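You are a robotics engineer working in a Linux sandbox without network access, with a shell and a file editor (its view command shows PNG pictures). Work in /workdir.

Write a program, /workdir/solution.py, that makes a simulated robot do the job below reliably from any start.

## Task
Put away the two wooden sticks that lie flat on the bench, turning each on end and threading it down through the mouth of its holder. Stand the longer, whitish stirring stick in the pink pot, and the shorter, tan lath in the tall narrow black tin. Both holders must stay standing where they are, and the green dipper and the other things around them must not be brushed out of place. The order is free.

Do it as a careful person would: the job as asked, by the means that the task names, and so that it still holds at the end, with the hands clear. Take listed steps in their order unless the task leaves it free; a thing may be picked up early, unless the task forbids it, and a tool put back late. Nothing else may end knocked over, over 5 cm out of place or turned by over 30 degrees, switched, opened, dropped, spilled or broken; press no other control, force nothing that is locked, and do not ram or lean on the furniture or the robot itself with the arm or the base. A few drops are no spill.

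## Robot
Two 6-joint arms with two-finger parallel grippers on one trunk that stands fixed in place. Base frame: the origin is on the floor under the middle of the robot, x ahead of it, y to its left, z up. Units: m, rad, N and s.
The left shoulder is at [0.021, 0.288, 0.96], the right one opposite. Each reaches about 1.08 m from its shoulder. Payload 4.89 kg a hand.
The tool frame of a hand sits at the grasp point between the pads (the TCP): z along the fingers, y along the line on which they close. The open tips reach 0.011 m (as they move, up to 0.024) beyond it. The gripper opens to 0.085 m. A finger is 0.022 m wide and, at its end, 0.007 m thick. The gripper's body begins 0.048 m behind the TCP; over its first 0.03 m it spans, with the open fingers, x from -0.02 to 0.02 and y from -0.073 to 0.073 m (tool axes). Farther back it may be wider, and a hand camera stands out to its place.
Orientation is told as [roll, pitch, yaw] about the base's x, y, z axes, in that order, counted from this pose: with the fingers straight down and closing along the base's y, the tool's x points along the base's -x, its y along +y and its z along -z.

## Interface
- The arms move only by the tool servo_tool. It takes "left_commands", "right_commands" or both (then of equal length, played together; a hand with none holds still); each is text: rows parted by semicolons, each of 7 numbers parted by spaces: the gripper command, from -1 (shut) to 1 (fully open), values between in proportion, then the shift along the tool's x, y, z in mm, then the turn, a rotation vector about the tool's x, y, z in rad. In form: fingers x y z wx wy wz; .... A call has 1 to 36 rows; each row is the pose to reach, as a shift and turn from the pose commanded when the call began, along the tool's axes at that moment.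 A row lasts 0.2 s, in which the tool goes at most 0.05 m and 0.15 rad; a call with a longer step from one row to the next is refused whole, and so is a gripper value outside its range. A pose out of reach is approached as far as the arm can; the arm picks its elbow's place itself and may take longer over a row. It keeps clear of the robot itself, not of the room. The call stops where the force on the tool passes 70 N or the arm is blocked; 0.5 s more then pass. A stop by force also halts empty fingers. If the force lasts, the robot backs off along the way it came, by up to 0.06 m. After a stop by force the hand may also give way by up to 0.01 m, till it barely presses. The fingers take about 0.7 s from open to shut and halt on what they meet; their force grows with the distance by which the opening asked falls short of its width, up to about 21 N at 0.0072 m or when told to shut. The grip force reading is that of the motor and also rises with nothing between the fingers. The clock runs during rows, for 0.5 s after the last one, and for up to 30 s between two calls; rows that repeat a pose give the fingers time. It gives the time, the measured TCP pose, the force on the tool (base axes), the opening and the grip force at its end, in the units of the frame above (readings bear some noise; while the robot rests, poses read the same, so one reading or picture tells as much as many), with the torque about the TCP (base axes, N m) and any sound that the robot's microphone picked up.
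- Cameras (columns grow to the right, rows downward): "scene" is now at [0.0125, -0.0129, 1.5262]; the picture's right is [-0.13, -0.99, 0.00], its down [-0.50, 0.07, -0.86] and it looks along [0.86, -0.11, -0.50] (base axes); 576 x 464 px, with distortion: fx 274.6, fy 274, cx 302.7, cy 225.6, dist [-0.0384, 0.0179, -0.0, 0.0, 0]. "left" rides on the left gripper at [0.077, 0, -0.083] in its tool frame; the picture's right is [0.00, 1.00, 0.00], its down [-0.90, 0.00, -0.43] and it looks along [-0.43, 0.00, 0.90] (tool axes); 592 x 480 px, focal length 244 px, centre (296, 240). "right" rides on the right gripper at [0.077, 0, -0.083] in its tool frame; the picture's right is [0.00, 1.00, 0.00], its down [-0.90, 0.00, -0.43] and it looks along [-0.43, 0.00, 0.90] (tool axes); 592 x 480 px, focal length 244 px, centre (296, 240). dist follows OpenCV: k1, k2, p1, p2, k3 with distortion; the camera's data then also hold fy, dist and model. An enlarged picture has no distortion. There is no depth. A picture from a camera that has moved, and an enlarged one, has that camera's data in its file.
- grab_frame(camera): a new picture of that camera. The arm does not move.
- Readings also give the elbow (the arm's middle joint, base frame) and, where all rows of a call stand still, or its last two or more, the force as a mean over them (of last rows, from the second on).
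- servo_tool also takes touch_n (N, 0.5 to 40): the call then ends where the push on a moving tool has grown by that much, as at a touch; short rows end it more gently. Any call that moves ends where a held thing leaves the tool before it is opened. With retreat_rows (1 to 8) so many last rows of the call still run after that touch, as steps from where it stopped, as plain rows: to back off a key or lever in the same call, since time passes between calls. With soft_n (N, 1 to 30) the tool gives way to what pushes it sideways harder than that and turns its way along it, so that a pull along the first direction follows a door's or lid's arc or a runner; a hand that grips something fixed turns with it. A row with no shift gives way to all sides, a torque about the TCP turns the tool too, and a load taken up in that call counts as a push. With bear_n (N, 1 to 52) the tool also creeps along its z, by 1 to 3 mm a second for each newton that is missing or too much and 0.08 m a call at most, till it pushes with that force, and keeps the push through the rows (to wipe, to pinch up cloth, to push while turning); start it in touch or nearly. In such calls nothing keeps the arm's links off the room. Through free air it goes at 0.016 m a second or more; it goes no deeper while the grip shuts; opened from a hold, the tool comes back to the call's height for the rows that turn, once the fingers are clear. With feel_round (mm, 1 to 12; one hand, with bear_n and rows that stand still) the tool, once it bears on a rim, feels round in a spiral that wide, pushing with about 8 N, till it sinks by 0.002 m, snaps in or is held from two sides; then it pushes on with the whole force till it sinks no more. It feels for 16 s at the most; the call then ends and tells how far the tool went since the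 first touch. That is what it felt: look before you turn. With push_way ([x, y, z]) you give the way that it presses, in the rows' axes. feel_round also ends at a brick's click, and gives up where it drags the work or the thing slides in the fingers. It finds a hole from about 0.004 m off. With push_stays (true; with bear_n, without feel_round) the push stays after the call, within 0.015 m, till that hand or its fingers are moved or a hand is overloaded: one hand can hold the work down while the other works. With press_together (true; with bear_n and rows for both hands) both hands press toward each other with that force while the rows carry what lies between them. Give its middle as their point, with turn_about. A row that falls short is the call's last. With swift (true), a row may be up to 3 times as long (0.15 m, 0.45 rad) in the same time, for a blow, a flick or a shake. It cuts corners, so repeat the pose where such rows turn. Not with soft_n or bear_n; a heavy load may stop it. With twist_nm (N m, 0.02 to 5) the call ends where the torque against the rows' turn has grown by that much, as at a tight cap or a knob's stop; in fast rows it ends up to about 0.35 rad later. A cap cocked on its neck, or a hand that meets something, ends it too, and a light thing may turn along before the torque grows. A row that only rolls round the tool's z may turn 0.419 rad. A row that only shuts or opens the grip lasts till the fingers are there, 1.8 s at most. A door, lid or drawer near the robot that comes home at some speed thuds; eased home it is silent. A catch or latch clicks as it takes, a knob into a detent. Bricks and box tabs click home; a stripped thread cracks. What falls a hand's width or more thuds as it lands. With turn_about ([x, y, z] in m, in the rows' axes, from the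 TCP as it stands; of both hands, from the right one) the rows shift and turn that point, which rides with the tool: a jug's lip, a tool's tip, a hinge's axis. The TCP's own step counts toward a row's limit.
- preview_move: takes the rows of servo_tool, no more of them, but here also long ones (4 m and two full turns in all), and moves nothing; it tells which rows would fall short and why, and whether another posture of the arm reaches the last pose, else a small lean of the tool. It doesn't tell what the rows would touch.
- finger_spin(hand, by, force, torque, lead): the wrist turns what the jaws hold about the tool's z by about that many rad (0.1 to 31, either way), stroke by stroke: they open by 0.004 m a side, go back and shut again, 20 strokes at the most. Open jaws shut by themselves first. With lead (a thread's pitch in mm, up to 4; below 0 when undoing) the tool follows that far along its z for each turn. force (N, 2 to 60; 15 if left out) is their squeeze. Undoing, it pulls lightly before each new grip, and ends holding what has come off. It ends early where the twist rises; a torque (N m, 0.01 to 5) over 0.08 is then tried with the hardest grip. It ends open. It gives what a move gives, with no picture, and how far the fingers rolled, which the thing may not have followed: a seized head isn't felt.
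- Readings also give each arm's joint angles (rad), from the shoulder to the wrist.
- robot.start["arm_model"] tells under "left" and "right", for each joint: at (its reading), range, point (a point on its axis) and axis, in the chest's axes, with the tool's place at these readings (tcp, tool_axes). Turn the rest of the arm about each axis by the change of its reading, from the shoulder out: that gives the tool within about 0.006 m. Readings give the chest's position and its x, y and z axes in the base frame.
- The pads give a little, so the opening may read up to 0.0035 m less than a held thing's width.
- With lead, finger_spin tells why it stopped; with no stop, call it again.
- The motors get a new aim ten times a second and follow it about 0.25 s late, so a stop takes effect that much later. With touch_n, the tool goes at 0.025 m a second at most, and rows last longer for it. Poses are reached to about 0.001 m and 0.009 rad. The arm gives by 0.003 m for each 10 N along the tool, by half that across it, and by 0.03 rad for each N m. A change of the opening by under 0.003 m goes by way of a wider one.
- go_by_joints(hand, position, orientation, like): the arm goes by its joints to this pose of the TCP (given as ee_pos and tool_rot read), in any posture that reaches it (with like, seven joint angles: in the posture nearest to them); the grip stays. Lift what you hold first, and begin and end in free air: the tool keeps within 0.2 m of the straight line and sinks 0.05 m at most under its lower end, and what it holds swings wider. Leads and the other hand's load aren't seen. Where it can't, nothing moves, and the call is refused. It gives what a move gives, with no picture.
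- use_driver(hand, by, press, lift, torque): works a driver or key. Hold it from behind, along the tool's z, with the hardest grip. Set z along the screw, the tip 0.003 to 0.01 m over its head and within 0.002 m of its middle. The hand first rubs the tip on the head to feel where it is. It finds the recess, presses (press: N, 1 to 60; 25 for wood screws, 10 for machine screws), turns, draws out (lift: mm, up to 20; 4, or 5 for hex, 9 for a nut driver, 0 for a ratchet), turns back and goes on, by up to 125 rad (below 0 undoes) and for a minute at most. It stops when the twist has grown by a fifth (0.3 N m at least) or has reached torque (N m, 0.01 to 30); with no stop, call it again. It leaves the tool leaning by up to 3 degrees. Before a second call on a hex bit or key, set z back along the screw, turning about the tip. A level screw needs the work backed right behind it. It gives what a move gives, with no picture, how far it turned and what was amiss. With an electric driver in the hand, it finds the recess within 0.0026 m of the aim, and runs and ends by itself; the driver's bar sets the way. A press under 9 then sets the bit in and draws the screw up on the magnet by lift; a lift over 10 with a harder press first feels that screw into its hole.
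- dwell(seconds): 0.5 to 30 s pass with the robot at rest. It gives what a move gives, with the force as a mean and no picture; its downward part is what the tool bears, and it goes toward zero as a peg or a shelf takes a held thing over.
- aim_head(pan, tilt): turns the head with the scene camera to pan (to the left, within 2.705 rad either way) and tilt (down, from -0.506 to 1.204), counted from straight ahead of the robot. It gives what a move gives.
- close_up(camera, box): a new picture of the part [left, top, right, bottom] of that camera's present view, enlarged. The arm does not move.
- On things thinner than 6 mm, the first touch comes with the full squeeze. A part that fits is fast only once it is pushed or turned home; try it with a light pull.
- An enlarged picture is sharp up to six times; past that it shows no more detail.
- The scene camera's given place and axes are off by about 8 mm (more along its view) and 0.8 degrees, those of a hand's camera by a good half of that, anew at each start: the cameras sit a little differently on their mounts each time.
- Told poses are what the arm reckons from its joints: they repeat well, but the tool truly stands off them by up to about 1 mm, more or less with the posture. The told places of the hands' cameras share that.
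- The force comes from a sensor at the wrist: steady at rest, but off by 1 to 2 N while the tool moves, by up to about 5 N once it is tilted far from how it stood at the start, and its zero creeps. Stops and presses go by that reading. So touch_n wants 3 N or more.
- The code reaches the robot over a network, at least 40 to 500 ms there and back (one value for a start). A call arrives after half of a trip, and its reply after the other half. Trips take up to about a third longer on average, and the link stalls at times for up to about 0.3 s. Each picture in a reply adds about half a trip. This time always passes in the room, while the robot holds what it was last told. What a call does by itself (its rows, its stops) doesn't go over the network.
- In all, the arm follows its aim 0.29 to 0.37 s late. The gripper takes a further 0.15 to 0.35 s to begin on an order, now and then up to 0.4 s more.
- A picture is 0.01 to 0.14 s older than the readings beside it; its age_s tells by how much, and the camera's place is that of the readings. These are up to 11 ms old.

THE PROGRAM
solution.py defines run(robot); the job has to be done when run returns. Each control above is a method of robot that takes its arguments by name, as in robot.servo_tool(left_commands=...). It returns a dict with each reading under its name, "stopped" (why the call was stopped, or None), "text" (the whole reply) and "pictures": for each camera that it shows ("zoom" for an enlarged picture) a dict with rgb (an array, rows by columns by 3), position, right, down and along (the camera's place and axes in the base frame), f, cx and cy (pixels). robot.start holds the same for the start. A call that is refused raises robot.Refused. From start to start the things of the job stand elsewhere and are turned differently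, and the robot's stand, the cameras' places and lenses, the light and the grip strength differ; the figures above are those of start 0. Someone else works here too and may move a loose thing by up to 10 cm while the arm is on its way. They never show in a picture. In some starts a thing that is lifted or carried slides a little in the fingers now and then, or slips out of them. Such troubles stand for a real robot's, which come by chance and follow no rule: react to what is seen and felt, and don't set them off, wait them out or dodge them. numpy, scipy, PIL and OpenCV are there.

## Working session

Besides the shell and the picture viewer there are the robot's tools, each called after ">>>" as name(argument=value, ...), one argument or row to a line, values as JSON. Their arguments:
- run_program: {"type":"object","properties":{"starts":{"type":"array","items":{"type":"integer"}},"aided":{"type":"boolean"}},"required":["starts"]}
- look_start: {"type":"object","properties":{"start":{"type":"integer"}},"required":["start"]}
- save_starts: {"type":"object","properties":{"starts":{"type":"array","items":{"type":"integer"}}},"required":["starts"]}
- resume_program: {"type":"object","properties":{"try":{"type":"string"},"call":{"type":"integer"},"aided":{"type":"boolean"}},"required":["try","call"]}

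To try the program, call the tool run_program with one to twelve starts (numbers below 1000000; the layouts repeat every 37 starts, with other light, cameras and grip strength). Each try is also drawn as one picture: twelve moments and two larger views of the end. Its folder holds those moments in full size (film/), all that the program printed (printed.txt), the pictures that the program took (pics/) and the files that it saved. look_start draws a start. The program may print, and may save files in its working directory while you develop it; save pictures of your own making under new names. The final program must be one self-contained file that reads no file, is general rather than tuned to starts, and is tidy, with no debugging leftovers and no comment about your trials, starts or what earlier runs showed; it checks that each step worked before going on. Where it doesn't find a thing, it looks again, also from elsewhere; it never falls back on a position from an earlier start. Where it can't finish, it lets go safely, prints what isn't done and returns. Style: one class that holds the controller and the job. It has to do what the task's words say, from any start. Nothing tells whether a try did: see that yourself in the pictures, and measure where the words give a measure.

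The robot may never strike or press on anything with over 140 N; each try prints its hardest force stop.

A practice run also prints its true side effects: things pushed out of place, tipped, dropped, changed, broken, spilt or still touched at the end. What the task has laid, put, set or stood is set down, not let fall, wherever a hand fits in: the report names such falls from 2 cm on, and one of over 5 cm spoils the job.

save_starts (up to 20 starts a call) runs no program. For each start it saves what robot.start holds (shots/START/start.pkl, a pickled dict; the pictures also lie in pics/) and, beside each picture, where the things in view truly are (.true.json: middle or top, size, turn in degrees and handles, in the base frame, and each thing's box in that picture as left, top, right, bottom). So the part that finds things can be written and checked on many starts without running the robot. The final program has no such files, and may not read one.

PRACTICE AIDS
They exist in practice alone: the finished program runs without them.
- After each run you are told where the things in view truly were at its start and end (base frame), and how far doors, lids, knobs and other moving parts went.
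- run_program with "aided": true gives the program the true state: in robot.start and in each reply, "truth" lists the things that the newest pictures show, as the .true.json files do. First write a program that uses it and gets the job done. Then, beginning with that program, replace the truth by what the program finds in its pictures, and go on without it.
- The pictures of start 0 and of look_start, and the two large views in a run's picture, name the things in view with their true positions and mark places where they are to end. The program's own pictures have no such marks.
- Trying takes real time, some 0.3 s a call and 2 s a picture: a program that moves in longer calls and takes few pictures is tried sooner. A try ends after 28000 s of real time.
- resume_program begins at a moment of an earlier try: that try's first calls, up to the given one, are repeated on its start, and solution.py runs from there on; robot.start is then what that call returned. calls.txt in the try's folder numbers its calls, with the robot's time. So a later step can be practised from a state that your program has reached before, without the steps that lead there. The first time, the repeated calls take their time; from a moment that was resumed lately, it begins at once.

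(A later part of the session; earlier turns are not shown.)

>>> run_program(
  starts=[1036,1046,1062,1069],
)

```text
start 1036: the program crashed; ended at 4 s after 3 calls; force stops 0; side effects: none; picture: runs/010_start1036/film.png
truly, at the start (base frame, m): stirring stick middle [0.832, -0.256, 0.858], turned -86.0 degrees; wooden lath middle [0.805, -0.474, 0.858], turned -167.0 degrees; dark tin top [0.714, 0.031, 0.854], turned -118.0 degrees; green dipper middle [0.952, -0.028, 1.014], turned 122.0 degrees; tall tin middle [0.714, 0.031, 0.935], turned -118.0 degrees; pink pot middle [0.773, 0.151, 0.925], turned -4.0 degrees; grey rag middle [0.949, -0.214, 1.017], turned -120.0 degrees; ladle middle [0.731, 0.431, 0.973], turned 99.0 degrees
truly, at the end (base frame, m): stirring stick middle [0.832, -0.256, 0.858], turned -86.0 degrees; wooden lath middle [0.805, -0.474, 0.858], turned -167.0 degrees; dark tin top [0.714, 0.031, 0.854], turned -118.0 degrees; green dipper middle [0.952, -0.028, 1.014], turned 122.0 degrees; tall tin middle [0.714, 0.031, 0.935], turned -118.0 degrees; pink pot middle [0.773, 0.151, 0.925], turned -4.0 degrees; ladle middle [0.731, 0.431, 0.973], turned 99.0 degrees
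Traceback (most recent call last):
  File "solution.py", line 1393, in run
    j.run()
    ~~~~~^^
  File "solution.py", line 1333, in run
    self.find_bench()
    ~~~~~~~~~~~~~~~^^
  File "solution.py", line 1120, in find_bench
    near.append(self.look(hand, pads[0][0], 0.01))
                ~~~~~~~~~^^^^^^^^^^^^^^^^^^^^^^^^
  File "solution.py", line 715, in look
    return self.develop(camera, reply["pictures"]["zoom"])
           ~~~~~~~~~~~~^^^^^^^^^^^^^^^^^^^^^^^^^^^^^^^^^^^
  File "solution.py", line 1360, in develop
    state={k: v for k, v in self.state.items() if k not in ('pictures', 'text', 'truth')}, truth=getattr(self.robot,'seen',{}).copy(),
                                                                                                 ^^^^^^^^^^^^^^^^^^^^^^^^^^^^^^^^^^
AttributeError: 'function' object has no attribute 'copy'

start 1046: the program crashed; ended at 4 s after 3 calls; force stops 0; side effects: none; picture: runs/010_start1046/film.png
truly, at the start (base frame, m): stirring stick middle [0.74, -0.258, 0.858], turned 56.0 degrees; pink pot top [0.75, 0.122, 0.854], turned 39.0 degrees; wooden lath middle [0.957, -0.55, 0.858], turned 47.0 degrees; dark tin top [0.722, -0.057, 0.854], turned -40.0 degrees; green dipper middle [0.952, -0.078, 1.014], turned 122.0 degrees; pink pot middle [0.75, 0.122, 0.925], turned 39.0 degrees; tall tin middle [0.722, -0.057, 0.935], turned -40.0 degrees; ladle middle [0.731, 0.382, 0.973], turned 99.0 degrees; grey rag middle [0.949, -0.263, 1.017], turned -120.0 degrees
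truly, at the end (base frame, m): stirring stick middle [0.74, -0.258, 0.858], turned 56.0 degrees; wooden lath middle [0.957, -0.55, 0.858], turned 47.0 degrees; dark tin top [0.722, -0.057, 0.854], turned -40.0 degrees; green dipper middle [0.952, -0.078, 1.014], turned 122.0 degrees; pink pot middle [0.75, 0.122, 0.925], turned 39.0 degrees; tall tin middle [0.722, -0.057, 0.935], turned -40.0 degrees; ladle middle [0.731, 0.382, 0.973], turned 99.0 degrees
Traceback (most recent call last):
  File "solution.py", line 1393, in run
    j.run()
    ~~~~~^^
  File "solution.py", line 1333, in run
    self.find_bench()
    ~~~~~~~~~~~~~~~^^
  File "solution.py", line 1120, in find_bench
    near.append(self.look(hand, pads[0][0], 0.01))
                ~~~~~~~~~^^^^^^^^^^^^^^^^^^^^^^^^
  File "solution.py", line 715, in look
    return self.develop(camera, reply["pictures"]["zoom"])
           ~~~~~~~~~~~~^^^^^^^^^^^^^^^^^^^^^^^^^^^^^^^^^^^
  File "solution.py", line 1360, in develop
    state={k: v for k, v in self.state.items() if k not in ('pictures', 'text', 'truth')}, truth=getattr(self.robot,'seen',{}).copy(),
                                                                                                 ^^^^^^^^^^^^^^^^^^^^^^^^^^^^^^^^^^
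AttributeError: 'function' object has no attribute 'copy'

start 1062: the program crashed; ended at 4 s after 3 calls; force stops 0; side effects: none; picture: runs/010_start1062/film.png
truly, at the start (base frame, m): stirring stick middle [0.746, -0.209, 0.858], turned -105.0 degrees; wooden lath middle [0.766, -0.469, 0.858], turned 65.0 degrees; dark tin top [0.715, 0.076, 0.854], turned -168.0 degrees; green dipper middle [0.952, -0.028, 1.014], turned 122.0 degrees; tall tin middle [0.715, 0.076, 0.935], turned -168.0 degrees; pink pot middle [0.728, 0.188, 0.925], turned -168.0 degrees; ladle middle [0.731, 0.432, 0.973], turned 99.0 degrees; grey rag middle [0.949, -0.213, 1.017], turned -120.0 degrees
truly, at the end (base frame, m): stirring stick middle [0.746, -0.209, 0.858], turned -105.0 degrees; wooden lath middle [0.766, -0.469, 0.858], turned 65.0 degrees; dark tin top [0.715, 0.076, 0.854], turned -168.0 degrees; green dipper middle [0.952, -0.028, 1.014], turned 122.0 degrees; tall tin middle [0.715, 0.076, 0.935], turned -168.0 degrees; pink pot middle [0.728, 0.188, 0.925], turned -168.0 degrees; ladle middle [0.731, 0.432, 0.973], turned 99.0 degrees
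Traceback (most recent call last):
  File "solution.py", line 1393, in run
    j.run()
    ~~~~~^^
  File "solution.py", line 1333, in run
    self.find_bench()
    ~~~~~~~~~~~~~~~^^
  File "solution.py", line 1120, in find_bench
    near.append(self.look(hand, pads[0][0], 0.01))
                ~~~~~~~~~^^^^^^^^^^^^^^^^^^^^^^^^
  File "solution.py", line 715, in look
    return self.develop(camera, reply["pictures"]["zoom"])
           ~~~~~~~~~~~~^^^^^^^^^^^^^^^^^^^^^^^^^^^^^^^^^^^
  File "solution.py", line 1360, in develop
    state={k: v for k, v in self.state.items() if k not in ('pictures', 'text', 'truth')}, truth=getattr(self.robot,'seen',{}).copy(),
                                                                                                 ^^^^^^^^^^^^^^^^^^^^^^^^^^^^^^^^^^
AttributeError: 'function' object has no attribute 'copy'

start 1069: the program crashed; ended at 4 s after 3 calls; force stops 0; side effects: none; picture: runs/010_start1069/film.png
truly, at the start (base frame, m): stirring stick middle [0.769, -0.324, 0.858], turned 55.0 degrees; pink pot top [0.739, 0.17, 0.854], turned -144.0 degrees; wooden lath middle [0.936, -0.473, 0.858], turned 61.0 degrees; dark tin top [0.758, 0.022, 0.854], turned -135.0 degrees; green dipper middle [0.952, -0.028, 1.014], turned 122.0 degrees; pink pot middle [0.739, 0.17, 0.925], turned -144.0 degrees; tall tin middle [0.758, 0.022, 0.935], turned -135.0 degrees; ladle middle [0.731, 0.431, 0.973], turned 99.0 degrees
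truly, at the end (base frame, m): stirring stick middle [0.769, -0.324, 0.858], turned 55.0 degrees; wooden lath middle [0.936, -0.473, 0.858], turned 61.0 degrees; dark tin top [0.758, 0.022, 0.854], turned -135.0 degrees; green dipper middle [0.952, -0.028, 1.014], turned 122.0 degrees; pink pot middle [0.739, 0.17, 0.925], turned -144.0 degrees; tall tin middle [0.758, 0.022, 0.935], turned -135.0 degrees; ladle middle [0.731, 0.431, 0.973], turned 99.0 degrees
Traceback (most recent call last):
  File "solution.py", line 1393, in run
    j.run()
    ~~~~~^^
  File "solution.py", line 1333, in run
    self.find_bench()
    ~~~~~~~~~~~~~~~^^
  File "solution.py", line 1120, in find_bench
    near.append(self.look(hand, pads[0][0], 0.01))
                ~~~~~~~~~^^^^^^^^^^^^^^^^^^^^^^^^
  File "solution.py", line 715, in look
    return self.develop(camera, reply["pictures"]["zoom"])
           ~~~~~~~~~~~~^^^^^^^^^^^^^^^^^^^^^^^^^^^^^^^^^^^
  File "solution.py", line 1360, in develop
    state={k: v for k, v in self.state.items() if k not in ('pictures', 'text', 'truth')}, truth=getattr(self.robot,'seen',{}).copy(),
                                                                                                 ^^^^^^^^^^^^^^^^^^^^^^^^^^^^^^^^^^
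AttributeError: 'function' object has no attribute 'copy'
```

```bash
cd /workdir && sed -i "s/ truth=getattr(self.robot,'seen',{}).copy(),//" dev.py && cat > build.sh <<'EOF'
cd /workdir; cat src/[a-g]*.py > final.py
if [ "$1" = final ]; then cp final.py solution.py; else cat final.py dev.py > solution.py; fi
python3 -m py_compile solution.py; awk 'length>100{print FILENAME": "FNR}' final.py
EOF
bash build.sh
```

```text
final.py: 1089
final.py: 1179
```

>>> run_program(
  starts=[1036,1046],
)

```text
start 1036: the program ran to its end; ended at 148 s after 89 calls; force stops 0; side effects: none; picture: runs/011_start1036/film.png
truly, at the start (base frame, m): stirring stick middle [0.832, -0.256, 0.858], turned -86.0 degrees; wooden lath middle [0.805, -0.474, 0.858], turned -167.0 degrees; dark tin top [0.714, 0.031, 0.854], turned -118.0 degrees; green dipper middle [0.952, -0.028, 1.014], turned 122.0 degrees; tall tin middle [0.714, 0.031, 0.935], turned -118.0 degrees; pink pot middle [0.773, 0.151, 0.925], turned -4.0 degrees; grey rag middle [0.949, -0.214, 1.017], turned -120.0 degrees; ladle middle [0.731, 0.431, 0.973], turned 99.0 degrees
truly, at the end (base frame, m): stirring stick middle [0.774, 0.151, 0.979], turned 171.0 degrees; wooden lath middle [0.714, 0.031, 0.954], turned -99.0 degrees; dark tin top [0.714, 0.031, 0.854], turned -118.0 degrees; green dipper middle [0.952, -0.028, 1.014], turned 122.0 degrees; grey rag middle [0.949, -0.214, 1.017], turned -120.0 degrees; ladle middle [0.731, 0.431, 0.973], turned 99.0 degrees; pink pot middle [0.773, 0.151, 0.925], turned -4.0 degrees
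Done: the lath stands in the tin.
Done: the stirring stick stands in the pot.

start 1046: the program ran to its end; ended at 208 s after 106 calls; force stops 0; side effects: none; picture: runs/011_start1046/film.png
truly, at the start (base frame, m): stirring stick middle [0.74, -0.258, 0.858], turned 56.0 degrees; pink pot top [0.75, 0.122, 0.854], turned 39.0 degrees; wooden lath middle [0.957, -0.55, 0.858], turned 47.0 degrees; dark tin top [0.722, -0.057, 0.854], turned -40.0 degrees; green dipper middle [0.952, -0.078, 1.014], turned 122.0 degrees; pink pot middle [0.75, 0.122, 0.925], turned 39.0 degrees; tall tin middle [0.722, -0.057, 0.935], turned -40.0 degrees; ladle middle [0.731, 0.382, 0.973], turned 99.0 degrees; grey rag middle [0.949, -0.263, 1.017], turned -120.0 degrees
truly, at the end (base frame, m): stirring stick middle [0.746, 0.125, 0.979], turned 173.0 degrees; wooden lath middle [0.727, -0.055, 0.954], turned -146.0 degrees; dark tin top [0.722, -0.057, 0.854], turned -40.0 degrees; green dipper middle [0.952, -0.078, 1.014], turned 122.0 degrees; grey rag middle [0.949, -0.263, 1.017], turned -120.0 degrees; ladle middle [0.731, 0.382, 0.973], turned 99.0 degrees; pink pot middle [0.75, 0.122, 0.925], turned 39.0 degrees; tall tin middle [0.722, -0.057, 0.935], turned -40.0 degrees
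Done: the lath stands in the tin.
Done: the stirring stick stands in the pot.
```

```bash
cd /workdir; cat runs/011_start1036/notes.txt; echo; cat runs/011_start1046/notes.txt; du -sh runs/011_start1046; df -h . | tail -1
```

```text
10   q bench_ 0.59 [ 0.674 -0.578  0.   ]
22 SURVEY
22   q holder 0.87 [0.714 0.031]
22   q holder 0.79 [0.773 0.152]
22   q standi 0.17 
22   q standi 0.33 
22   lying [('lath', array([ 0.804, -0.475,  0.223]), 1.83, 0.02), ('stir', array([ 0.834, -0.255,  1.648]), 1.21, 0.026)]
22 PICK lath right [0.023 0.    0.017 0.    0.   ]
32   lying [('lath', array([ 0.806, -0.474,  0.227]), 1.67, 0.02), ('stir', array([ 0.833, -0.257,  1.643]), 0.86, 0.026)]
39   lying [('lath', array([ 0.806, -0.474,  0.23 ]), 0.69, 0.02), ('stir', array([ 0.834, -0.257,  1.643]), 0.77, 0.026)]
45   load True [0.023 0.    0.017 0.007 0.002] q [[0.47, 0.33, 0.85], [0.67, 0.55, 0.9]] w 0.0209
58   q holder 1.0 [0.713 0.032]
58   load True [ 0.023 -0.001  0.018  0.002  0.005] q [[0.17, 0.84, 0.52], [0.4, 0.89, 0.57]] w 0.0209
63   q holder 0.84 [0.713 0.032]
63   load True [ 0.024 -0.001  0.019 -0.003  0.003] q [[0.18, 0.47, 0.48], [0.39, 0.61, 0.57]] w 0.0209
73   stop right stopped in row 10 (right hand): the force on the t [0.691 0.041 1.036] [-0.2, -3.8, 1.3]
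73 LOWER True [-0.001  0.     0.   ]
78 SURVEY
85   q holder 0.81 [0.714 0.031]
85   q holder 0.77 [0.773 0.152]
85   q standi 0.67 
85   q standi 0.31 
85   lying [('stir', array([ 0.831, -0.258,  1.648]), 1.18, 0.017)]
85 PICK stirring stick right [0.015 0.    0.03  0.    0.   ]
94   lying [('stir', array([ 0.832, -0.256,  1.649]), 0.67, 0.026)]
100   lying [('stir', array([ 0.832, -0.257,  1.637]), 0.43, 0.026)]
106   load True [ 0.017 -0.001  0.027  0.002  0.006] q [[0.69, 0.41, 0.46], [0.83, 0.48, 0.84]] w 0.0259
117   q holder 0.86 [0.772 0.152]
117   load True [0.02  0.    0.03  0.037 0.006] q [[0.35, 0.36, 0.35], [0.42, 0.6, 0.5]] w 0.0259
122   q holder 0.89 [0.773 0.152]
122   load True [0.019 0.001 0.029 0.043 0.004] q [[0.27, 0.36, 0.35], [0.43, 0.45, 0.49]] w 0.0259
131   stop right stopped in row 10 (right hand): the force on the t [0.753 0.155 1.078] [0.0, -3.6, 1.1]
131 LOWER True [ 0.001 -0.001  0.003]
136 SURVEY
147   q holder 0.79 [0.714 0.032]
147   q holder 0.73 [0.773 0.152]
147   q standi 0.66 
147   q standi 0.68 
147   lying []
cpu 20

11   q bench_ 0.68 [ 0.675 -0.627 -0.001]
24 SURVEY
24   q holder 0.9 [ 0.722 -0.058]
24   q holder 0.79 [0.75  0.122]
24   q standi 0.19 
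24   q standi 0.42 
24   lying [('lath', array([ 0.958, -0.551,  0.82 ]), 2.26, 0.02), ('stir', array([ 0.741, -0.258,  0.983]), 1.29, 0.026)]
24 DRAG lath right [-0.117  0.109  0.   ]
37   lying [('lath', array([ 0.958, -0.55 ,  0.808]), 1.02, 0.02), ('stir', array([ 0.742, -0.259,  0.973]), 0.98, 0.026)]
45   lying [('lath', array([ 0.958, -0.55 ,  0.806]), 0.2, 0.02), ('stir', array([ 0.742, -0.259,  0.974]), 0.98, 0.026)]
56 SURVEY
61   q holder 0.89 [ 0.722 -0.058]
61   q holder 0.78 [0.75  0.122]
61   q standi 0.2 
61   q standi 0.39 
61   lying [('lath', array([ 0.899, -0.475,  3.164]), 1.7, 0.02), ('stir', array([ 0.74 , -0.258,  0.984]), 1.33, 0.026)]
61 PICK lath right [0.022 0.    0.017 0.26  0.   ]
77   lying [('lath', array([ 0.898, -0.472,  0.023]), 0.89, 0.02), ('stir', array([ 0.742, -0.259,  0.974]), 0.93, 0.026)]
85   lying [('lath', array([ 0.899, -0.472,  3.165]), 0.44, 0.02), ('stir', array([ 0.742, -0.259,  0.973]), 1.01, 0.026)]
91   load True [ 0.02  -0.001  0.018  0.258 -0.004] q [[0.38, 0.52, 0.48], [0.42, 0.56, 0.9]] w 0.0201
106   q holder 0.88 [ 0.722 -0.058]
106   load True [ 0.022  0.001  0.018  0.247 -0.002] q [[0.5, 0.55, 0.65], [0.85, 0.87, 0.6]] w 0.0201
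112   q holder 0.77 [ 0.722 -0.058]
112   load True [ 0.023  0.001  0.018  0.23  -0.003] q [[0.34, 0.36, 0.62], [0.54, 0.6, 0.58]] w 0.0201
123   stop right stopped in row 11 (right hand): the force on the t [ 0.706 -0.073  1.042] [0.1, -0.9, -0.1]
123 LOWER True [ 0.002 -0.003  0.001]
128 SURVEY
134   q holder 0.8 [ 0.722 -0.058]
134   q holder 0.76 [0.75  0.122]
134   q standi 0.69 
134   q standi 0.38 
134   lying [('stir', array([ 0.74 , -0.258,  0.984]), 1.3, 0.026)]
134 PICK stirring stick right [0.017 0.    0.07  0.    0.   ]
147   lying [('stir', array([ 0.742, -0.26 ,  0.978]), 1.05, 0.026)]
154   lying [('stir', array([ 0.743, -0.259,  0.985]), 0.45, 0.026)]
160   load True [ 0.013 -0.002  0.072 -0.015 -0.002] q [[0.91, 0.4, 0.27], [0.88, 0.62, 0.77]] w 0.0258
173   q holder 0.81 [0.75  0.122]
173   load True [ 0.017 -0.001  0.071  0.016  0.001] q [[0.5, 0.42, 0.45], [0.59, 0.58, 0.65]] w 0.0258
179   q holder 0.71 [0.75  0.122]
179   load True [ 0.017 -0.001  0.071  0.018 -0.001] q [[0.27, 0.33, 0.49], [0.29, 0.45, 0.65]] w 0.0258
189   stop right stopped in row 10 (right hand): the force on the t [0.733 0.123 1.035] [-0.2, -1.0, 1.0]
189 LOWER True [-0.     0.     0.002]
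195 SURVEY
207   q holder 0.81 [ 0.722 -0.058]
207   q holder 0.73 [0.75  0.122]
207   q standi 0.69 
207   q standi 0.81 
207   lying []
cpu 27
55M	runs/011_start1046
/dev/vda        252G  2.7G   79G   4% /
```

View /workdir/runs/011_start1046/film.png

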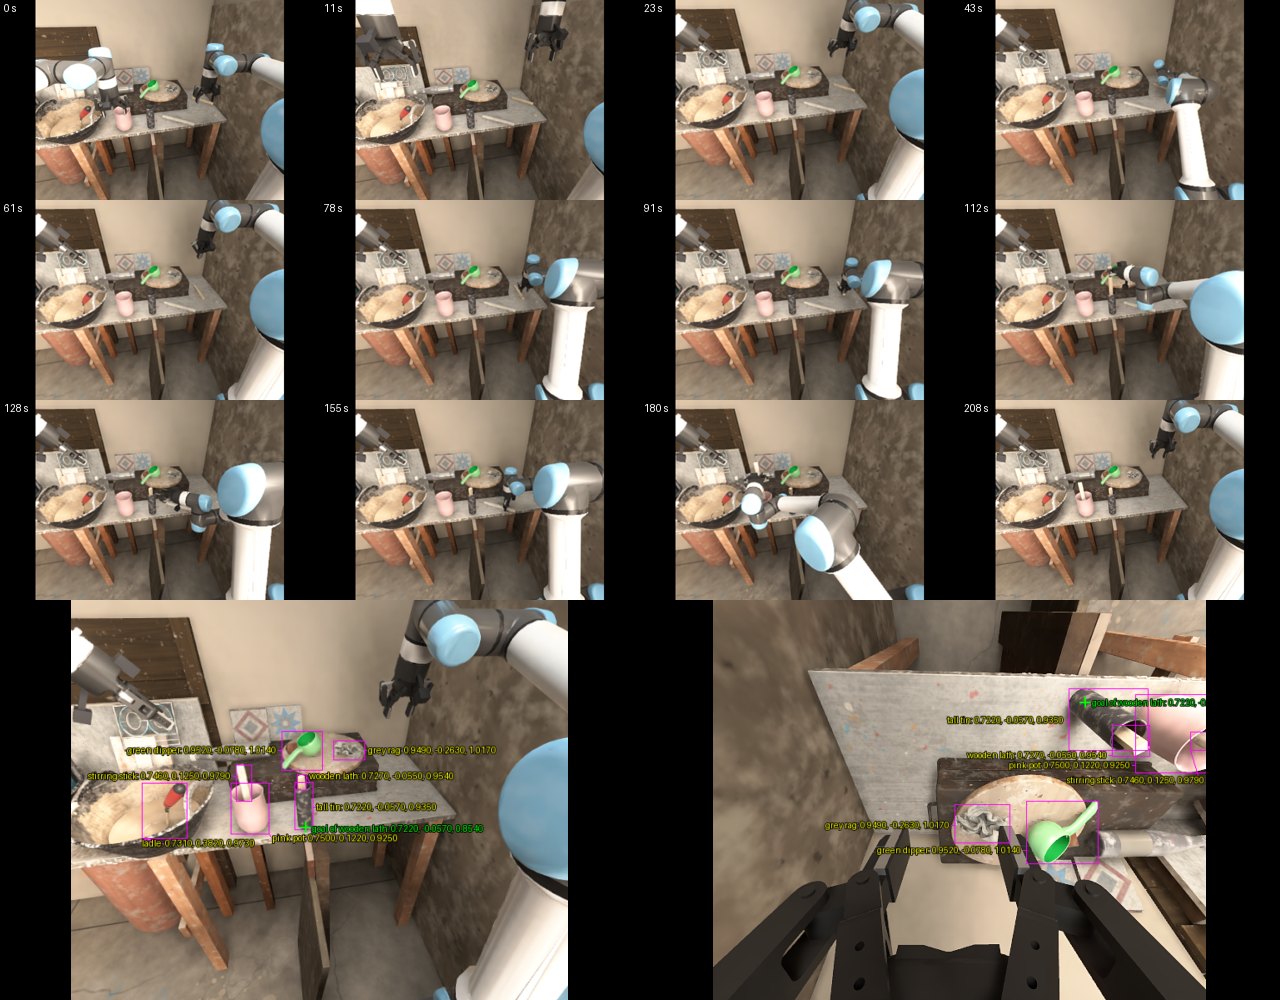

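>>> run_program(
  starts=[1099,1100,1101,1102,1103,1104,1105,1106,1107,1108,1109,1119],
)

```text
start 1099: the program ran to its end; ended at 302 s after 142 calls; force stops 0; side effects: none; picture: runs/012_start1099/film.png
truly, at the start (base frame, m): stirring stick middle [0.746, -0.209, 0.858], turned -105.0 degrees; pink pot top [0.728, 0.188, 0.854], turned -169.0 degrees; wooden lath middle [0.766, -0.469, 0.858], turned 65.0 degrees; dark tin top [0.715, 0.076, 0.854], turned -168.0 degrees; green dipper middle [0.952, -0.028, 1.014], turned 122.0 degrees; tall tin middle [0.715, 0.076, 0.935], turned -168.0 degrees; pink pot middle [0.728, 0.188, 0.925], turned -169.0 degrees; ladle middle [0.731, 0.431, 0.973], turned 99.0 degrees; grey rag middle [0.949, -0.214, 1.017], turned -120.0 degrees
truly, at the end (base frame, m): stirring stick middle [0.721, 0.189, 0.979], turned 6.0 degrees; wooden lath middle [0.713, 0.078, 0.954], turned -2.0 degrees; dark tin top [0.715, 0.076, 0.854], turned -168.0 degrees; green dipper middle [0.952, -0.028, 1.014], turned 122.0 degrees; grey rag middle [0.949, -0.214, 1.017], turned -120.0 degrees; ladle middle [0.731, 0.431, 0.973], turned 99.0 degrees; pink pot middle [0.728, 0.188, 0.925], turned -169.0 degrees; tall tin middle [0.715, 0.076, 0.935], turned -168.0 degrees
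Setback: the lath has been moved.
Setback: the right arm was stopped in row 24 (right hand): the held thing left the tool; the commanded pose is now the measured one.
Setback: the right arm was stopped in row 14 (right hand): the held thing left the tool; the commanded pose is now the measured one.
Done: the lath stands in the tin.
Done: the stirring stick stands in the pot.

start 1100: the program ran to its end; ended at 150 s after 90 calls; force stops 0; side effects: none; picture: runs/012_start1100/film.png
truly, at the start (base frame, m): stirring stick middle [0.757, -0.127, 0.858], turned 39.0 degrees; pink pot top [0.738, 0.176, 0.854], turned 119.0 degrees; wooden lath middle [0.738, -0.416, 0.858], turned 52.0 degrees; dark tin top [0.76, 0.027, 0.854], turned -162.0 degrees; green dipper middle [0.952, -0.028, 1.014], turned 122.0 degrees; pink pot middle [0.738, 0.176, 0.925], turned 119.0 degrees; tall tin middle [0.76, 0.027, 0.935], turned -162.0 degrees; ladle middle [0.731, 0.431, 0.973], turned 99.0 degrees
truly, at the end (base frame, m): stirring stick middle [0.735, 0.176, 0.979], turned 164.0 degrees; pink pot top [0.738, 0.176, 0.854], turned 119.0 degrees; wooden lath middle [0.758, 0.028, 0.954], turned 160.0 degrees; dark tin top [0.76, 0.027, 0.854], turned -162.0 degrees; green dipper middle [0.952, -0.028, 1.014], turned 122.0 degrees; grey rag middle [0.949, -0.214, 1.017], turned -120.0 degrees; pink pot middle [0.738, 0.176, 0.925], turned 119.0 degrees; ladle middle [0.731, 0.431, 0.973], turned 99.0 degrees
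Done: the lath stands in the tin.
Done: the stirring stick stands in the pot.

start 1101: the program ran to its end; ended at 182 s after 107 calls; force stops 0; side effects: none; picture: runs/012_start1101/film.png
truly, at the start (base frame, m): stirring stick middle [0.766, -0.18, 0.858], turned 74.0 degrees; pink pot top [0.741, 0.189, 0.854], turned -37.0 degrees; wooden lath middle [0.963, -0.476, 0.858], turned -170.0 degrees; dark tin top [0.739, -0.004, 0.854], turned 58.0 degrees; green dipper middle [0.952, -0.028, 1.014], turned 122.0 degrees; pink pot middle [0.741, 0.189, 0.925], turned -37.0 degrees; tall tin middle [0.739, -0.004, 0.935], turned 58.0 degrees; ladle middle [0.731, 0.431, 0.973], turned 99.0 degrees
truly, at the end (base frame, m): stirring stick middle [0.739, 0.188, 0.979], turned -2.0 degrees; pink pot top [0.741, 0.189, 0.854], turned -37.0 degrees; wooden lath middle [0.741, -0.005, 0.954], turned -38.0 degrees; dark tin top [0.739, -0.004, 0.854], turned 58.0 degrees; green dipper middle [0.952, -0.028, 1.014], turned 122.0 degrees; grey rag middle [0.949, -0.214, 1.017], turned -120.0 degrees; ladle middle [0.731, 0.431, 0.973], turned 99.0 degrees; pink pot middle [0.741, 0.189, 0.925], turned -37.0 degrees; tall tin middle [0.739, -0.004, 0.935], turned 58.0 degrees
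Done: the lath stands in the tin.
Done: the stirring stick stands in the pot.

start 1102: the program ran to its end; ended at 1006 s after 515 calls; force stops 0; side effects: none; picture: runs/012_start1102/film.png
truly, at the start (base frame, m): stirring stick middle [0.811, -0.139, 0.858], turned 94.0 degrees; wooden lath middle [1.007, -0.427, 0.858], turned 19.0 degrees; dark tin top [0.92, 0.094, 0.854], turned 7.0 degrees; green dipper middle [1.052, -0.028, 1.014], turned 122.0 degrees; pink pot middle [0.82, 0.128, 0.925], turned 176.0 degrees; ladle middle [0.831, 0.431, 0.973], turned 99.0 degrees
truly, at the end (base frame, m): stirring stick middle [0.811, -0.139, 0.858], turned 94.0 degrees; wooden lath middle [1.007, -0.427, 0.858], turned 19.0 degrees; dark tin top [0.92, 0.094, 0.854], turned 7.0 degrees; green dipper middle [1.052, -0.028, 1.014], turned 122.0 degrees; grey rag middle [1.049, -0.214, 1.017], turned -120.0 degrees; ladle middle [0.831, 0.431, 0.973], turned 99.0 degrees; pink pot middle [0.82, 0.128, 0.925], turned 176.0 degrees; round wooden lid middle [1.1, -0.12, 0.986], turned -90.0 degrees
Setback: a holder is not seen.
Setback: a holder is not seen.
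Setback: a holder is not seen.
Setback: a holder is not seen.
Setback: a holder is not seen.
Setback: a holder is not seen.
Setback: a holder is not seen.
Setback: a holder is not seen.
Setback: a holder is not seen.
Setback: a holder is not seen.
Setback: a holder is not seen.
Setback: a holder is not seen.
Setback: a holder is not seen.
Setback: a holder is not seen.
Setback: a holder is not seen.
Setback: a holder is not seen.
Setback: a holder is not seen.
Setback: a holder is not seen.
Setback: a holder is not seen.
Setback: a holder is not seen.
Setback: a holder is not seen.
Setback: a holder is not seen.
Setback: a holder is not seen.
Setback: a holder is not seen.
Setback: a holder is not seen.
Setback: a holder is not seen.
Setback: a holder is not seen.
Setback: a holder is not seen.
Setback: a holder is not seen.
Setback: a holder is not seen.
Setback: a holder is not seen.
Setback: a holder is not seen.
Setback: a holder is not seen.
Not done: the lath is not seen standing in the tin.
Not done: the stirring stick is not seen standing in the pot.

start 1103: the program ran to its end; ended at 207 s after 105 calls; force stops 0; side effects: none; picture: runs/012_start1103/film.png
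truly, at the start (base frame, m): stirring stick middle [0.829, -0.186, 0.858], turned 97.0 degrees; pink pot top [0.83, 0.15, 0.854], turned -90.0 degrees; wooden lath middle [0.751, -0.392, 0.858], turned 97.0 degrees; dark tin top [0.756, -0.071, 0.854], turned 171.0 degrees; green dipper middle [1.002, -0.078, 1.014], turned 122.0 degrees; tall tin middle [0.756, -0.071, 0.935], turned 171.0 degrees; pink pot middle [0.83, 0.15, 0.925], turned -90.0 degrees; ladle middle [0.781, 0.381, 0.973], turned 99.0 degrees; grey rag middle [0.999, -0.264, 1.017], turned -120.0 degrees; slurry basin middle [0.833, 0.447, 0.959], turned -90.0 degrees
truly, at the end (base frame, m): stirring stick middle [0.832, 0.149, 0.979], turned 8.0 degrees; pink pot top [0.83, 0.15, 0.854], turned -90.0 degrees; wooden lath middle [0.755, -0.071, 0.954], turned 154.0 degrees; dark tin top [0.756, -0.071, 0.854], turned 171.0 degrees; green dipper middle [1.002, -0.078, 1.014], turned 122.0 degrees; grey rag middle [0.999, -0.264, 1.017], turned -120.0 degrees; ladle middle [0.781, 0.381, 0.973], turned 99.0 degrees; pink pot middle [0.83, 0.15, 0.925], turned -90.0 degrees; tall tin middle [0.756, -0.071, 0.935], turned 171.0 degrees
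Setback: the lath has been moved.
Done: the lath stands in the tin.
Done: the stirring stick stands in the pot.

start 1104: the program ran to its end; ended at 173 s after 104 calls; force stops 0; side effects: none; picture: runs/012_start1104/film.png
truly, at the start (base frame, m): stirring stick middle [0.746, -0.237, 0.858], turned 87.0 degrees; pink pot top [0.815, 0.174, 0.854], turned -71.0 degrees; wooden lath middle [0.836, -0.266, 0.858], turned -108.0 degrees; dark tin top [0.756, 0.004, 0.854], turned 162.0 degrees; green dipper middle [1.002, -0.028, 1.014], turned 122.0 degrees; pink pot middle [0.815, 0.174, 0.925], turned -71.0 degrees; tall tin middle [0.756, 0.004, 0.935], turned 162.0 degrees; ladle middle [0.781, 0.431, 0.973], turned 99.0 degrees
truly, at the end (base frame, m): stirring stick middle [0.817, 0.175, 0.979], turned 173.0 degrees; wooden lath middle [0.756, 0.005, 0.954], turned 90.0 degrees; dark tin top [0.756, 0.004, 0.854], turned 162.0 degrees; green dipper middle [1.002, -0.028, 1.014], turned 122.0 degrees; grey rag middle [0.999, -0.214, 1.017], turned -120.0 degrees; ladle middle [0.781, 0.431, 0.973], turned 99.0 degrees; pink pot middle [0.815, 0.174, 0.925], turned -71.0 degrees; tall tin middle [0.756, 0.004, 0.935], turned 162.0 degrees
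Setback: the lath has been moved.
Done: the lath stands in the tin.
Done: the stirring stick stands in the pot.

start 1105: the program ran to its end; ended at 234 s after 146 calls; force stops 0; side effects: none; picture: runs/012_start1105/film.png
truly, at the start (base frame, m): stirring stick middle [0.716, -0.409, 0.858], turned 109.0 degrees; pink pot top [0.769, 0.087, 0.854], turned -135.0 degrees; wooden lath middle [0.875, -0.583, 0.858], turned -48.0 degrees; dark tin top [0.713, -0.165, 0.854], turned -163.0 degrees; green dipper middle [0.952, -0.128, 1.014], turned 122.0 degrees; tall tin middle [0.713, -0.165, 0.935], turned -163.0 degrees; pink pot middle [0.769, 0.087, 0.925], turned -135.0 degrees
truly, at the end (base frame, m): stirring stick middle [0.762, 0.092, 0.979], turned -29.0 degrees; wooden lath middle [0.713, -0.165, 0.954], turned 108.0 degrees; dark tin top [0.713, -0.165, 0.854], turned -163.0 degrees; green dipper middle [0.952, -0.128, 1.014], turned 122.0 degrees; grey rag middle [0.949, -0.313, 1.017], turned -120.0 degrees; tall tin middle [0.713, -0.165, 0.935], turned -163.0 degrees; ladle middle [0.731, 0.332, 0.973], turned 99.0 degrees; pink pot middle [0.769, 0.087, 0.925], turned -135.0 degrees
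Setback: the right arm was stopped in row 14 (right hand): the held thing left the tool; the commanded pose is now the measured one.
Setback: the right arm was stopped in row 13 (right hand): the held thing left the tool; the commanded pose is now the measured one.
Done: the lath stands in the tin.
Done: the stirring stick stands in the pot.

start 1106: the program ran to its end; ended at 233 s after 122 calls; force stops 0; side effects: none; picture: runs/012_start1106/film.png
truly, at the start (base frame, m): stirring stick middle [0.769, -0.324, 0.858], turned 55.0 degrees; pink pot top [0.739, 0.17, 0.854], turned -144.0 degrees; wooden lath middle [0.936, -0.473, 0.858], turned 61.0 degrees; dark tin top [0.758, 0.022, 0.854], turned -135.0 degrees; green dipper middle [0.952, -0.028, 1.014], turned 122.0 degrees; pink pot middle [0.739, 0.17, 0.925], turned -144.0 degrees; tall tin middle [0.758, 0.022, 0.935], turned -135.0 degrees; ladle middle [0.731, 0.432, 0.973], turned 99.0 degrees; slurry basin middle [0.783, 0.497, 0.959], turned -90.0 degrees
truly, at the end (base frame, m): stirring stick middle [0.738, 0.171, 0.979], turned -16.0 degrees; wooden lath middle [0.759, 0.022, 0.954], turned -20.0 degrees; dark tin top [0.758, 0.022, 0.854], turned -135.0 degrees; green dipper middle [0.952, -0.028, 1.014], turned 122.0 degrees; grey rag middle [0.949, -0.213, 1.017], turned -120.0 degrees; ladle middle [0.731, 0.432, 0.973], turned 99.0 degrees; pink pot middle [0.739, 0.17, 0.925], turned -144.0 degrees
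Setback: the lath has been moved.
Done: the lath stands in the tin.
Done: the stirring stick stands in the pot.

start 1107: the program ran to its end; ended at 206 s after 108 calls; force stops 0; side effects: none; picture: runs/012_start1107/film.png
truly, at the start (base frame, m): stirring stick middle [0.722, -0.187, 0.858], turned -88.0 degrees; pink pot top [0.791, 0.182, 0.854], turned 167.0 degrees; wooden lath middle [0.749, -0.379, 0.858], turned -20.0 degrees; dark tin top [0.715, 0.033, 0.854], turned 56.0 degrees; green dipper middle [0.952, -0.028, 1.014], turned 122.0 degrees; tall tin middle [0.715, 0.033, 0.935], turned 56.0 degrees; pink pot middle [0.791, 0.182, 0.925], turned 167.0 degrees
truly, at the end (base frame, m): stirring stick middle [0.795, 0.18, 0.979], turned 141.0 degrees; wooden lath middle [0.714, 0.032, 0.954], turned 31.0 degrees; dark tin top [0.715, 0.033, 0.854], turned 56.0 degrees; green dipper middle [0.952, -0.028, 1.014], turned 122.0 degrees; grey rag middle [0.949, -0.214, 1.017], turned -120.0 degrees; ladle middle [0.731, 0.431, 0.973], turned 99.0 degrees; pink pot middle [0.791, 0.182, 0.925], turned 167.0 degrees
Setback: the lath is not in the fingers.
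Done: the lath stands in the tin.
Done: the stirring stick stands in the pot.

start 1108: the program ran to its end; ended at 446 s after 231 calls; force stops 0; side effects: none; picture: runs/012_start1108/film.png
truly, at the start (base frame, m): stirring stick middle [0.832, -0.176, 0.858], turned -91.0 degrees; pink pot top [0.737, 0.1, 0.854], turned -81.0 degrees; wooden lath middle [0.984, -0.47, 0.858], turned -172.0 degrees; dark tin top [0.72, -0.006, 0.854], turned 91.0 degrees; green dipper middle [0.952, -0.078, 1.014], turned 122.0 degrees; pink pot middle [0.737, 0.1, 0.925], turned -81.0 degrees; ladle middle [0.731, 0.381, 0.973], turned 99.0 degrees; tall tin middle [0.72, -0.006, 0.935], turned 91.0 degrees; slurry basin middle [0.783, 0.447, 0.959], turned -90.0 degrees; grey bottle middle [1.024, 0.197, 1.008], turned -176.0 degrees; grey rag middle [0.949, -0.264, 1.017], turned -120.0 degrees; rusty corner iron middle [1.008, -0.045, 1.016], turned -78.0 degrees
truly, at the end (base frame, m): stirring stick middle [0.735, 0.099, 0.979], turned -17.0 degrees; wooden lath middle [1.003, -0.437, 0.858], turned 178.0 degrees; dark tin top [0.72, -0.006, 0.854], turned 91.0 degrees; green dipper middle [0.952, -0.078, 1.014], turned 122.0 degrees; grey rag middle [0.949, -0.264, 1.017], turned -120.0 degrees; ladle middle [0.731, 0.381, 0.973], turned 99.0 degrees; pink pot middle [0.737, 0.1, 0.925], turned -81.0 degrees
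Setback: the lath is not in the fingers.
Setback: the right arm was stopped in row 10 (right hand): the held thing left the tool; the commanded pose is now the measured one.
Setback: the lath has been moved.
Setback: no stick can be reached.
Setback: no stick can be reached.
Setback: no stick can be reached.
Setback: no stick can be reached.
Setback: no stick can be reached.
Setback: no stick can be reached.
Setback: no stick can be reached.
Setback: no stick can be reached.
Setback: no stick can be reached.
Setback: no stick can be reached.
Setback: no stick can be reached.
Setback: no stick can be reached.
Setback: no stick can be reached.
Setback: no stick can be reached.
Setback: no stick can be reached.
Setback: no stick can be reached.
Setback: no stick can be reached.
Setback: no stick can be reached.
Setback: no stick can be reached.
Setback: no stick can be reached.
Setback: no stick can be reached.
Setback: no stick can be reached.
Setback: no stick can be reached.
Not done: the lath is not seen standing in the tin.
Done: the stirring stick stands in the pot.

start 1109: the program ran to its end; ended at 271 s after 144 calls; force stops 0; side effects: none; picture: runs/012_start1109/film.png
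truly, at the start (base frame, m): stirring stick middle [0.737, -0.129, 0.858], turned 82.0 degrees; pink pot top [0.746, 0.161, 0.854], turned -14.0 degrees; wooden lath middle [0.832, -0.409, 0.858], turned -99.0 degrees; dark tin top [0.79, 0.04, 0.854], turned -90.0 degrees; green dipper middle [0.952, -0.028, 1.014], turned 122.0 degrees; pink pot middle [0.746, 0.161, 0.925], turned -14.0 degrees; tall tin middle [0.79, 0.04, 0.935], turned -90.0 degrees; ladle middle [0.731, 0.431, 0.973], turned 99.0 degrees; slurry basin middle [0.783, 0.497, 0.959], turned -90.0 degrees; grey rag middle [0.949, -0.214, 1.017], turned -120.0 degrees; grey bottle middle [1.024, 0.247, 1.008], turned -176.0 degrees; rusty corner iron middle [1.008, 0.005, 1.016], turned -78.0 degrees
truly, at the end (base frame, m): stirring stick middle [0.744, 0.162, 0.979], turned 176.0 degrees; wooden lath middle [0.788, 0.042, 0.954], turned -46.0 degrees; dark tin top [0.79, 0.04, 0.854], turned -90.0 degrees; green dipper middle [0.952, -0.028, 1.014], turned 122.0 degrees; grey rag middle [0.949, -0.214, 1.017], turned -120.0 degrees; ladle middle [0.731, 0.431, 0.973], turned 99.0 degrees; pink pot middle [0.746, 0.161, 0.925], turned -14.0 degrees
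Setback: the right arm was stopped in row 13 (right hand): the held thing left the tool; the commanded pose is now the measured one.
Setback: the right arm was stopped in row 13 (right hand): the held thing left the tool; the commanded pose is now the measured one.
Done: the lath stands in the tin.
Done: the stirring stick stands in the pot.

start 1119: the program ran to its end; ended at 1887 s after 844 calls; force stops 0; side effects: none; picture: runs/012_start1119/film.png
truly, at the start (base frame, m): stirring stick middle [0.653, 0.345, 0.858], turned 142.0 degrees; pink pot top [0.443, 0.583, 0.854], turned 133.0 degrees; wooden lath middle [1.001, 0.181, 0.858], turned -119.0 degrees; dark tin top [0.547, 0.523, 0.854], turned -9.0 degrees; green dipper middle [0.728, 0.619, 1.014], turned 167.0 degrees; tall tin middle [0.547, 0.523, 0.935], turned -9.0 degrees; pink pot middle [0.443, 0.583, 0.925], turned 133.0 degrees; rusty corner iron middle [0.745, 0.681, 1.016], turned -33.0 degrees; grey bottle middle [0.585, 0.864, 1.008], turned -131.0 degrees; round wooden lid middle [0.827, 0.587, 0.986], turned -45.0 degrees; upturned steel tray middle [0.794, 0.674, 0.912], turned -45.0 degrees; grey rag middle [0.857, 0.485, 1.017], turned -75.0 degrees; slurry basin middle [0.238, 0.87, 0.959], turned -45.0 degrees
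truly, at the end (base frame, m): stirring stick middle [0.663, 0.37, 0.858], turned 143.0 degrees; pink pot top [0.443, 0.583, 0.854], turned 133.0 degrees; wooden lath middle [0.548, 0.528, 0.954], turned -125.0 degrees; dark tin top [0.547, 0.523, 0.854], turned -9.0 degrees; green dipper middle [0.728, 0.619, 1.014], turned 167.0 degrees; pink pot middle [0.443, 0.583, 0.925], turned 133.0 degrees; tall tin middle [0.547, 0.523, 0.935], turned -9.0 degrees; ladle middle [0.247, 0.787, 0.973], turned 144.0 degrees; grey rag middle [0.857, 0.485, 1.017], turned -75.0 degrees
Setback: there is no room to thread the stirring stick.
Setback: there is no room to thread the stirring stick.
Setback: there is no room to thread the stirring stick.
Setback: there is no room to thread the stirring stick.
Setback: there is no room to thread the stirring stick.
Setback: there is no room to thread the stirring stick.
Setback: there is no room to thread the stirring stick.
Setback: there is no room to thread the stirring stick.
Setback: there is no room to thread the stirring stick.
Setback: there is no room to thread the stirring stick.
Setback: there is no room to thread the stirring stick.
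Setback: there is no room to thread the stirring stick.
Setback: there is no room to thread the stirring stick.
Setback: there is no room to thread the stirring stick.
Setback: there is no room to thread the stirring stick.
Setback: there is no room to thread the stirring stick.
Setback: there is no room to thread the stirring stick.
Setback: there is no room to thread the stirring stick.
Setback: there is no room to thread the stirring stick.
Setback: there is no room to thread the stirring stick.
Setback: there is no room to thread the stirring stick.
Setback: there is no room to thread the stirring stick.
Setback: there is no room to thread the stirring stick.
Setback: there is no room to thread the stirring stick.
Setback: there is no room to thread the stirring stick.
Setback: there is no room to thread the stirring stick.
Setback: there is no room to thread the stirring stick.
Setback: there is no room to thread the stirring stick.
Done: the lath stands in the tin.
Not done: the stirring stick is not seen standing in the pot.
```

```bash
cd /workdir && ls && ls runs | tail -30 && wc -l src/*.py && cat build.sh && cat dev.py
```

```text
__pycache__
a.txt
b.txt
build.sh
calib.pkl
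cat.py
common.py
dev.py
errors.pkl
exp.py
final.py
fing.py
fitpads.py
fitpot.py
fitroom.py
fitstick.py
lib0.py
mont.py
ortho.py
out0.pkl
out1.pkl
pics
rp.py
runs
scan.py
shots
showlog.py
sl.py
solution.py
src
src_old
start0
t1.py
t10.py
t11.py
t2.py
t3.py
t4.py
t5.py
t5r.py
t6.py
t7.py
t8.py
t9.py
t_kin.py
t_plan.py
tab.py
view
009_start199
009_start237
009_start275
009_start313
009_start351
009_start389
009_start427
009_start465
009_start503
009_start541
009_start579
009_start617
010_start1036
010_start1046
010_start1062
010_start1069
011_start1036
011_start1046
012_start1099
012_start1100
012_start1101
012_start1102
012_start1103
012_start1104
012_start1105
012_start1106
012_start1107
012_start1108
012_start1109
012_start1119
  113 src/a_head.py
  244 src/b_geom.py
  219 src/c_plan.py
   97 src/d_move.py
  290 src/e_see.py
  147 src/f_find.py
  238 src/g_job.py
 1348 total
cd /workdir; cat src/[a-g]*.py > final.py
if [ "$1" = final ]; then cp final.py solution.py; else cat final.py dev.py > solution.py; fi
python3 -m py_compile solution.py; awk 'length>100{print FILENAME": "FNR}' final.py


# ---- practice wrapper
import time, traceback, pickle
np.set_printoptions(precision=3, suppress=True, linewidth=200)
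class Dev(StickJob):
    def say(self, *a):
        self.notes.append(f"{self.state['time_s']:.0f} " + " ".join(str(x) for x in a))
    def develop(self, camera, picture):
        v = super().develop(camera, picture)
        self.log.append(dict(cam=camera, tag=' '.join(f.name for f in traceback.extract_stack()[-6:-2]), pic={**picture, 'rgb': cv2.imencode('.png', picture['rgb'])[1]},
            state={k: v for k, v in self.state.items() if k not in ('pictures', 'text', 'truth')},
            job=pickle.loads(pickle.dumps({k: getattr(self, k) for k in ('errors', 'bench', 'holders', 'lying', 'standing', 'load')}))))
        return v
    def quality(self, views, model, pose):
        q = super().quality(views, model, pose); self.say('  q', model.__qualname__.split('.')[1][:6], round(q, 2), pose if len(pose) < 4 else ''); return q
    def find_lying(self, views, names):
        f = super().find_lying(views, names); self.say('  lying', [(n[:4], s.pose, round(float(s.value), 2), s.width) for n, s in f.items()]); return f
    def find_load(self, views):
        ok = super().find_load(views); m = self.held_outline(self.load)
        self.say('  load', ok, self.load.pose, 'q', np.array([self.agreement(v, m(self.load.pose[None], v)) for v in views])[..., 0].T.round(2).tolist(), 'w', self.opening(self.load.hand)); return ok
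    def servo(self, hand, shifts, turns, **o):
        s = super().servo(hand, shifts, turns, **o)
        if s: self.say('  stop', hand, s[:50], self.pose(hand)[0], self.state[hand + '_force'])
        return s
    def park(self, viewpoint=0):
        if viewpoint: self.say('ELSEWHERE', viewpoint)
        return super().park(viewpoint)
    def plan_viewpoint(self, hand, target, eye):
        if self.load is not None: self.say('IDLE MOVES')
        return super().plan_viewpoint(hand, target, eye)
    def pick_up(self, g, s): self.say('PICK', s.name, g.hand, g.load.pose); return super().pick_up(g, s)
    def drag(self, g, s): self.say('DRAG', s.name, g.hand, g.pull); return super().drag(g, s)
    def lower(self, p):
        r = super().lower(p); self.say('LOWER', r, (self.pose(self.load.hand)[0] - p.low)); return r
    def survey(self): self.say('SURVEY'); return super().survey()


def run(robot):
    j = Dev(robot); j.notes = []; j.log = []
    class S(Exception):
        def __init__(self, m): super().__init__(m); j.say('SETBACK', m)
    j.Setback = S
    try:
        j.run()
    finally:
        open('notes.txt', 'w').write('\n'.join(j.notes) + f'\ncpu {time.process_time():.0f}\n')
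        pickle.dump(dict(log=j.log, start={k: v for k, v in robot.start.items() if k != 'pictures'}, cams={c: {**p, 'rgb': p['rgb'].shape} for c, p in robot.start['pictures'].items()}), open('dev.pkl', 'wb'))
```

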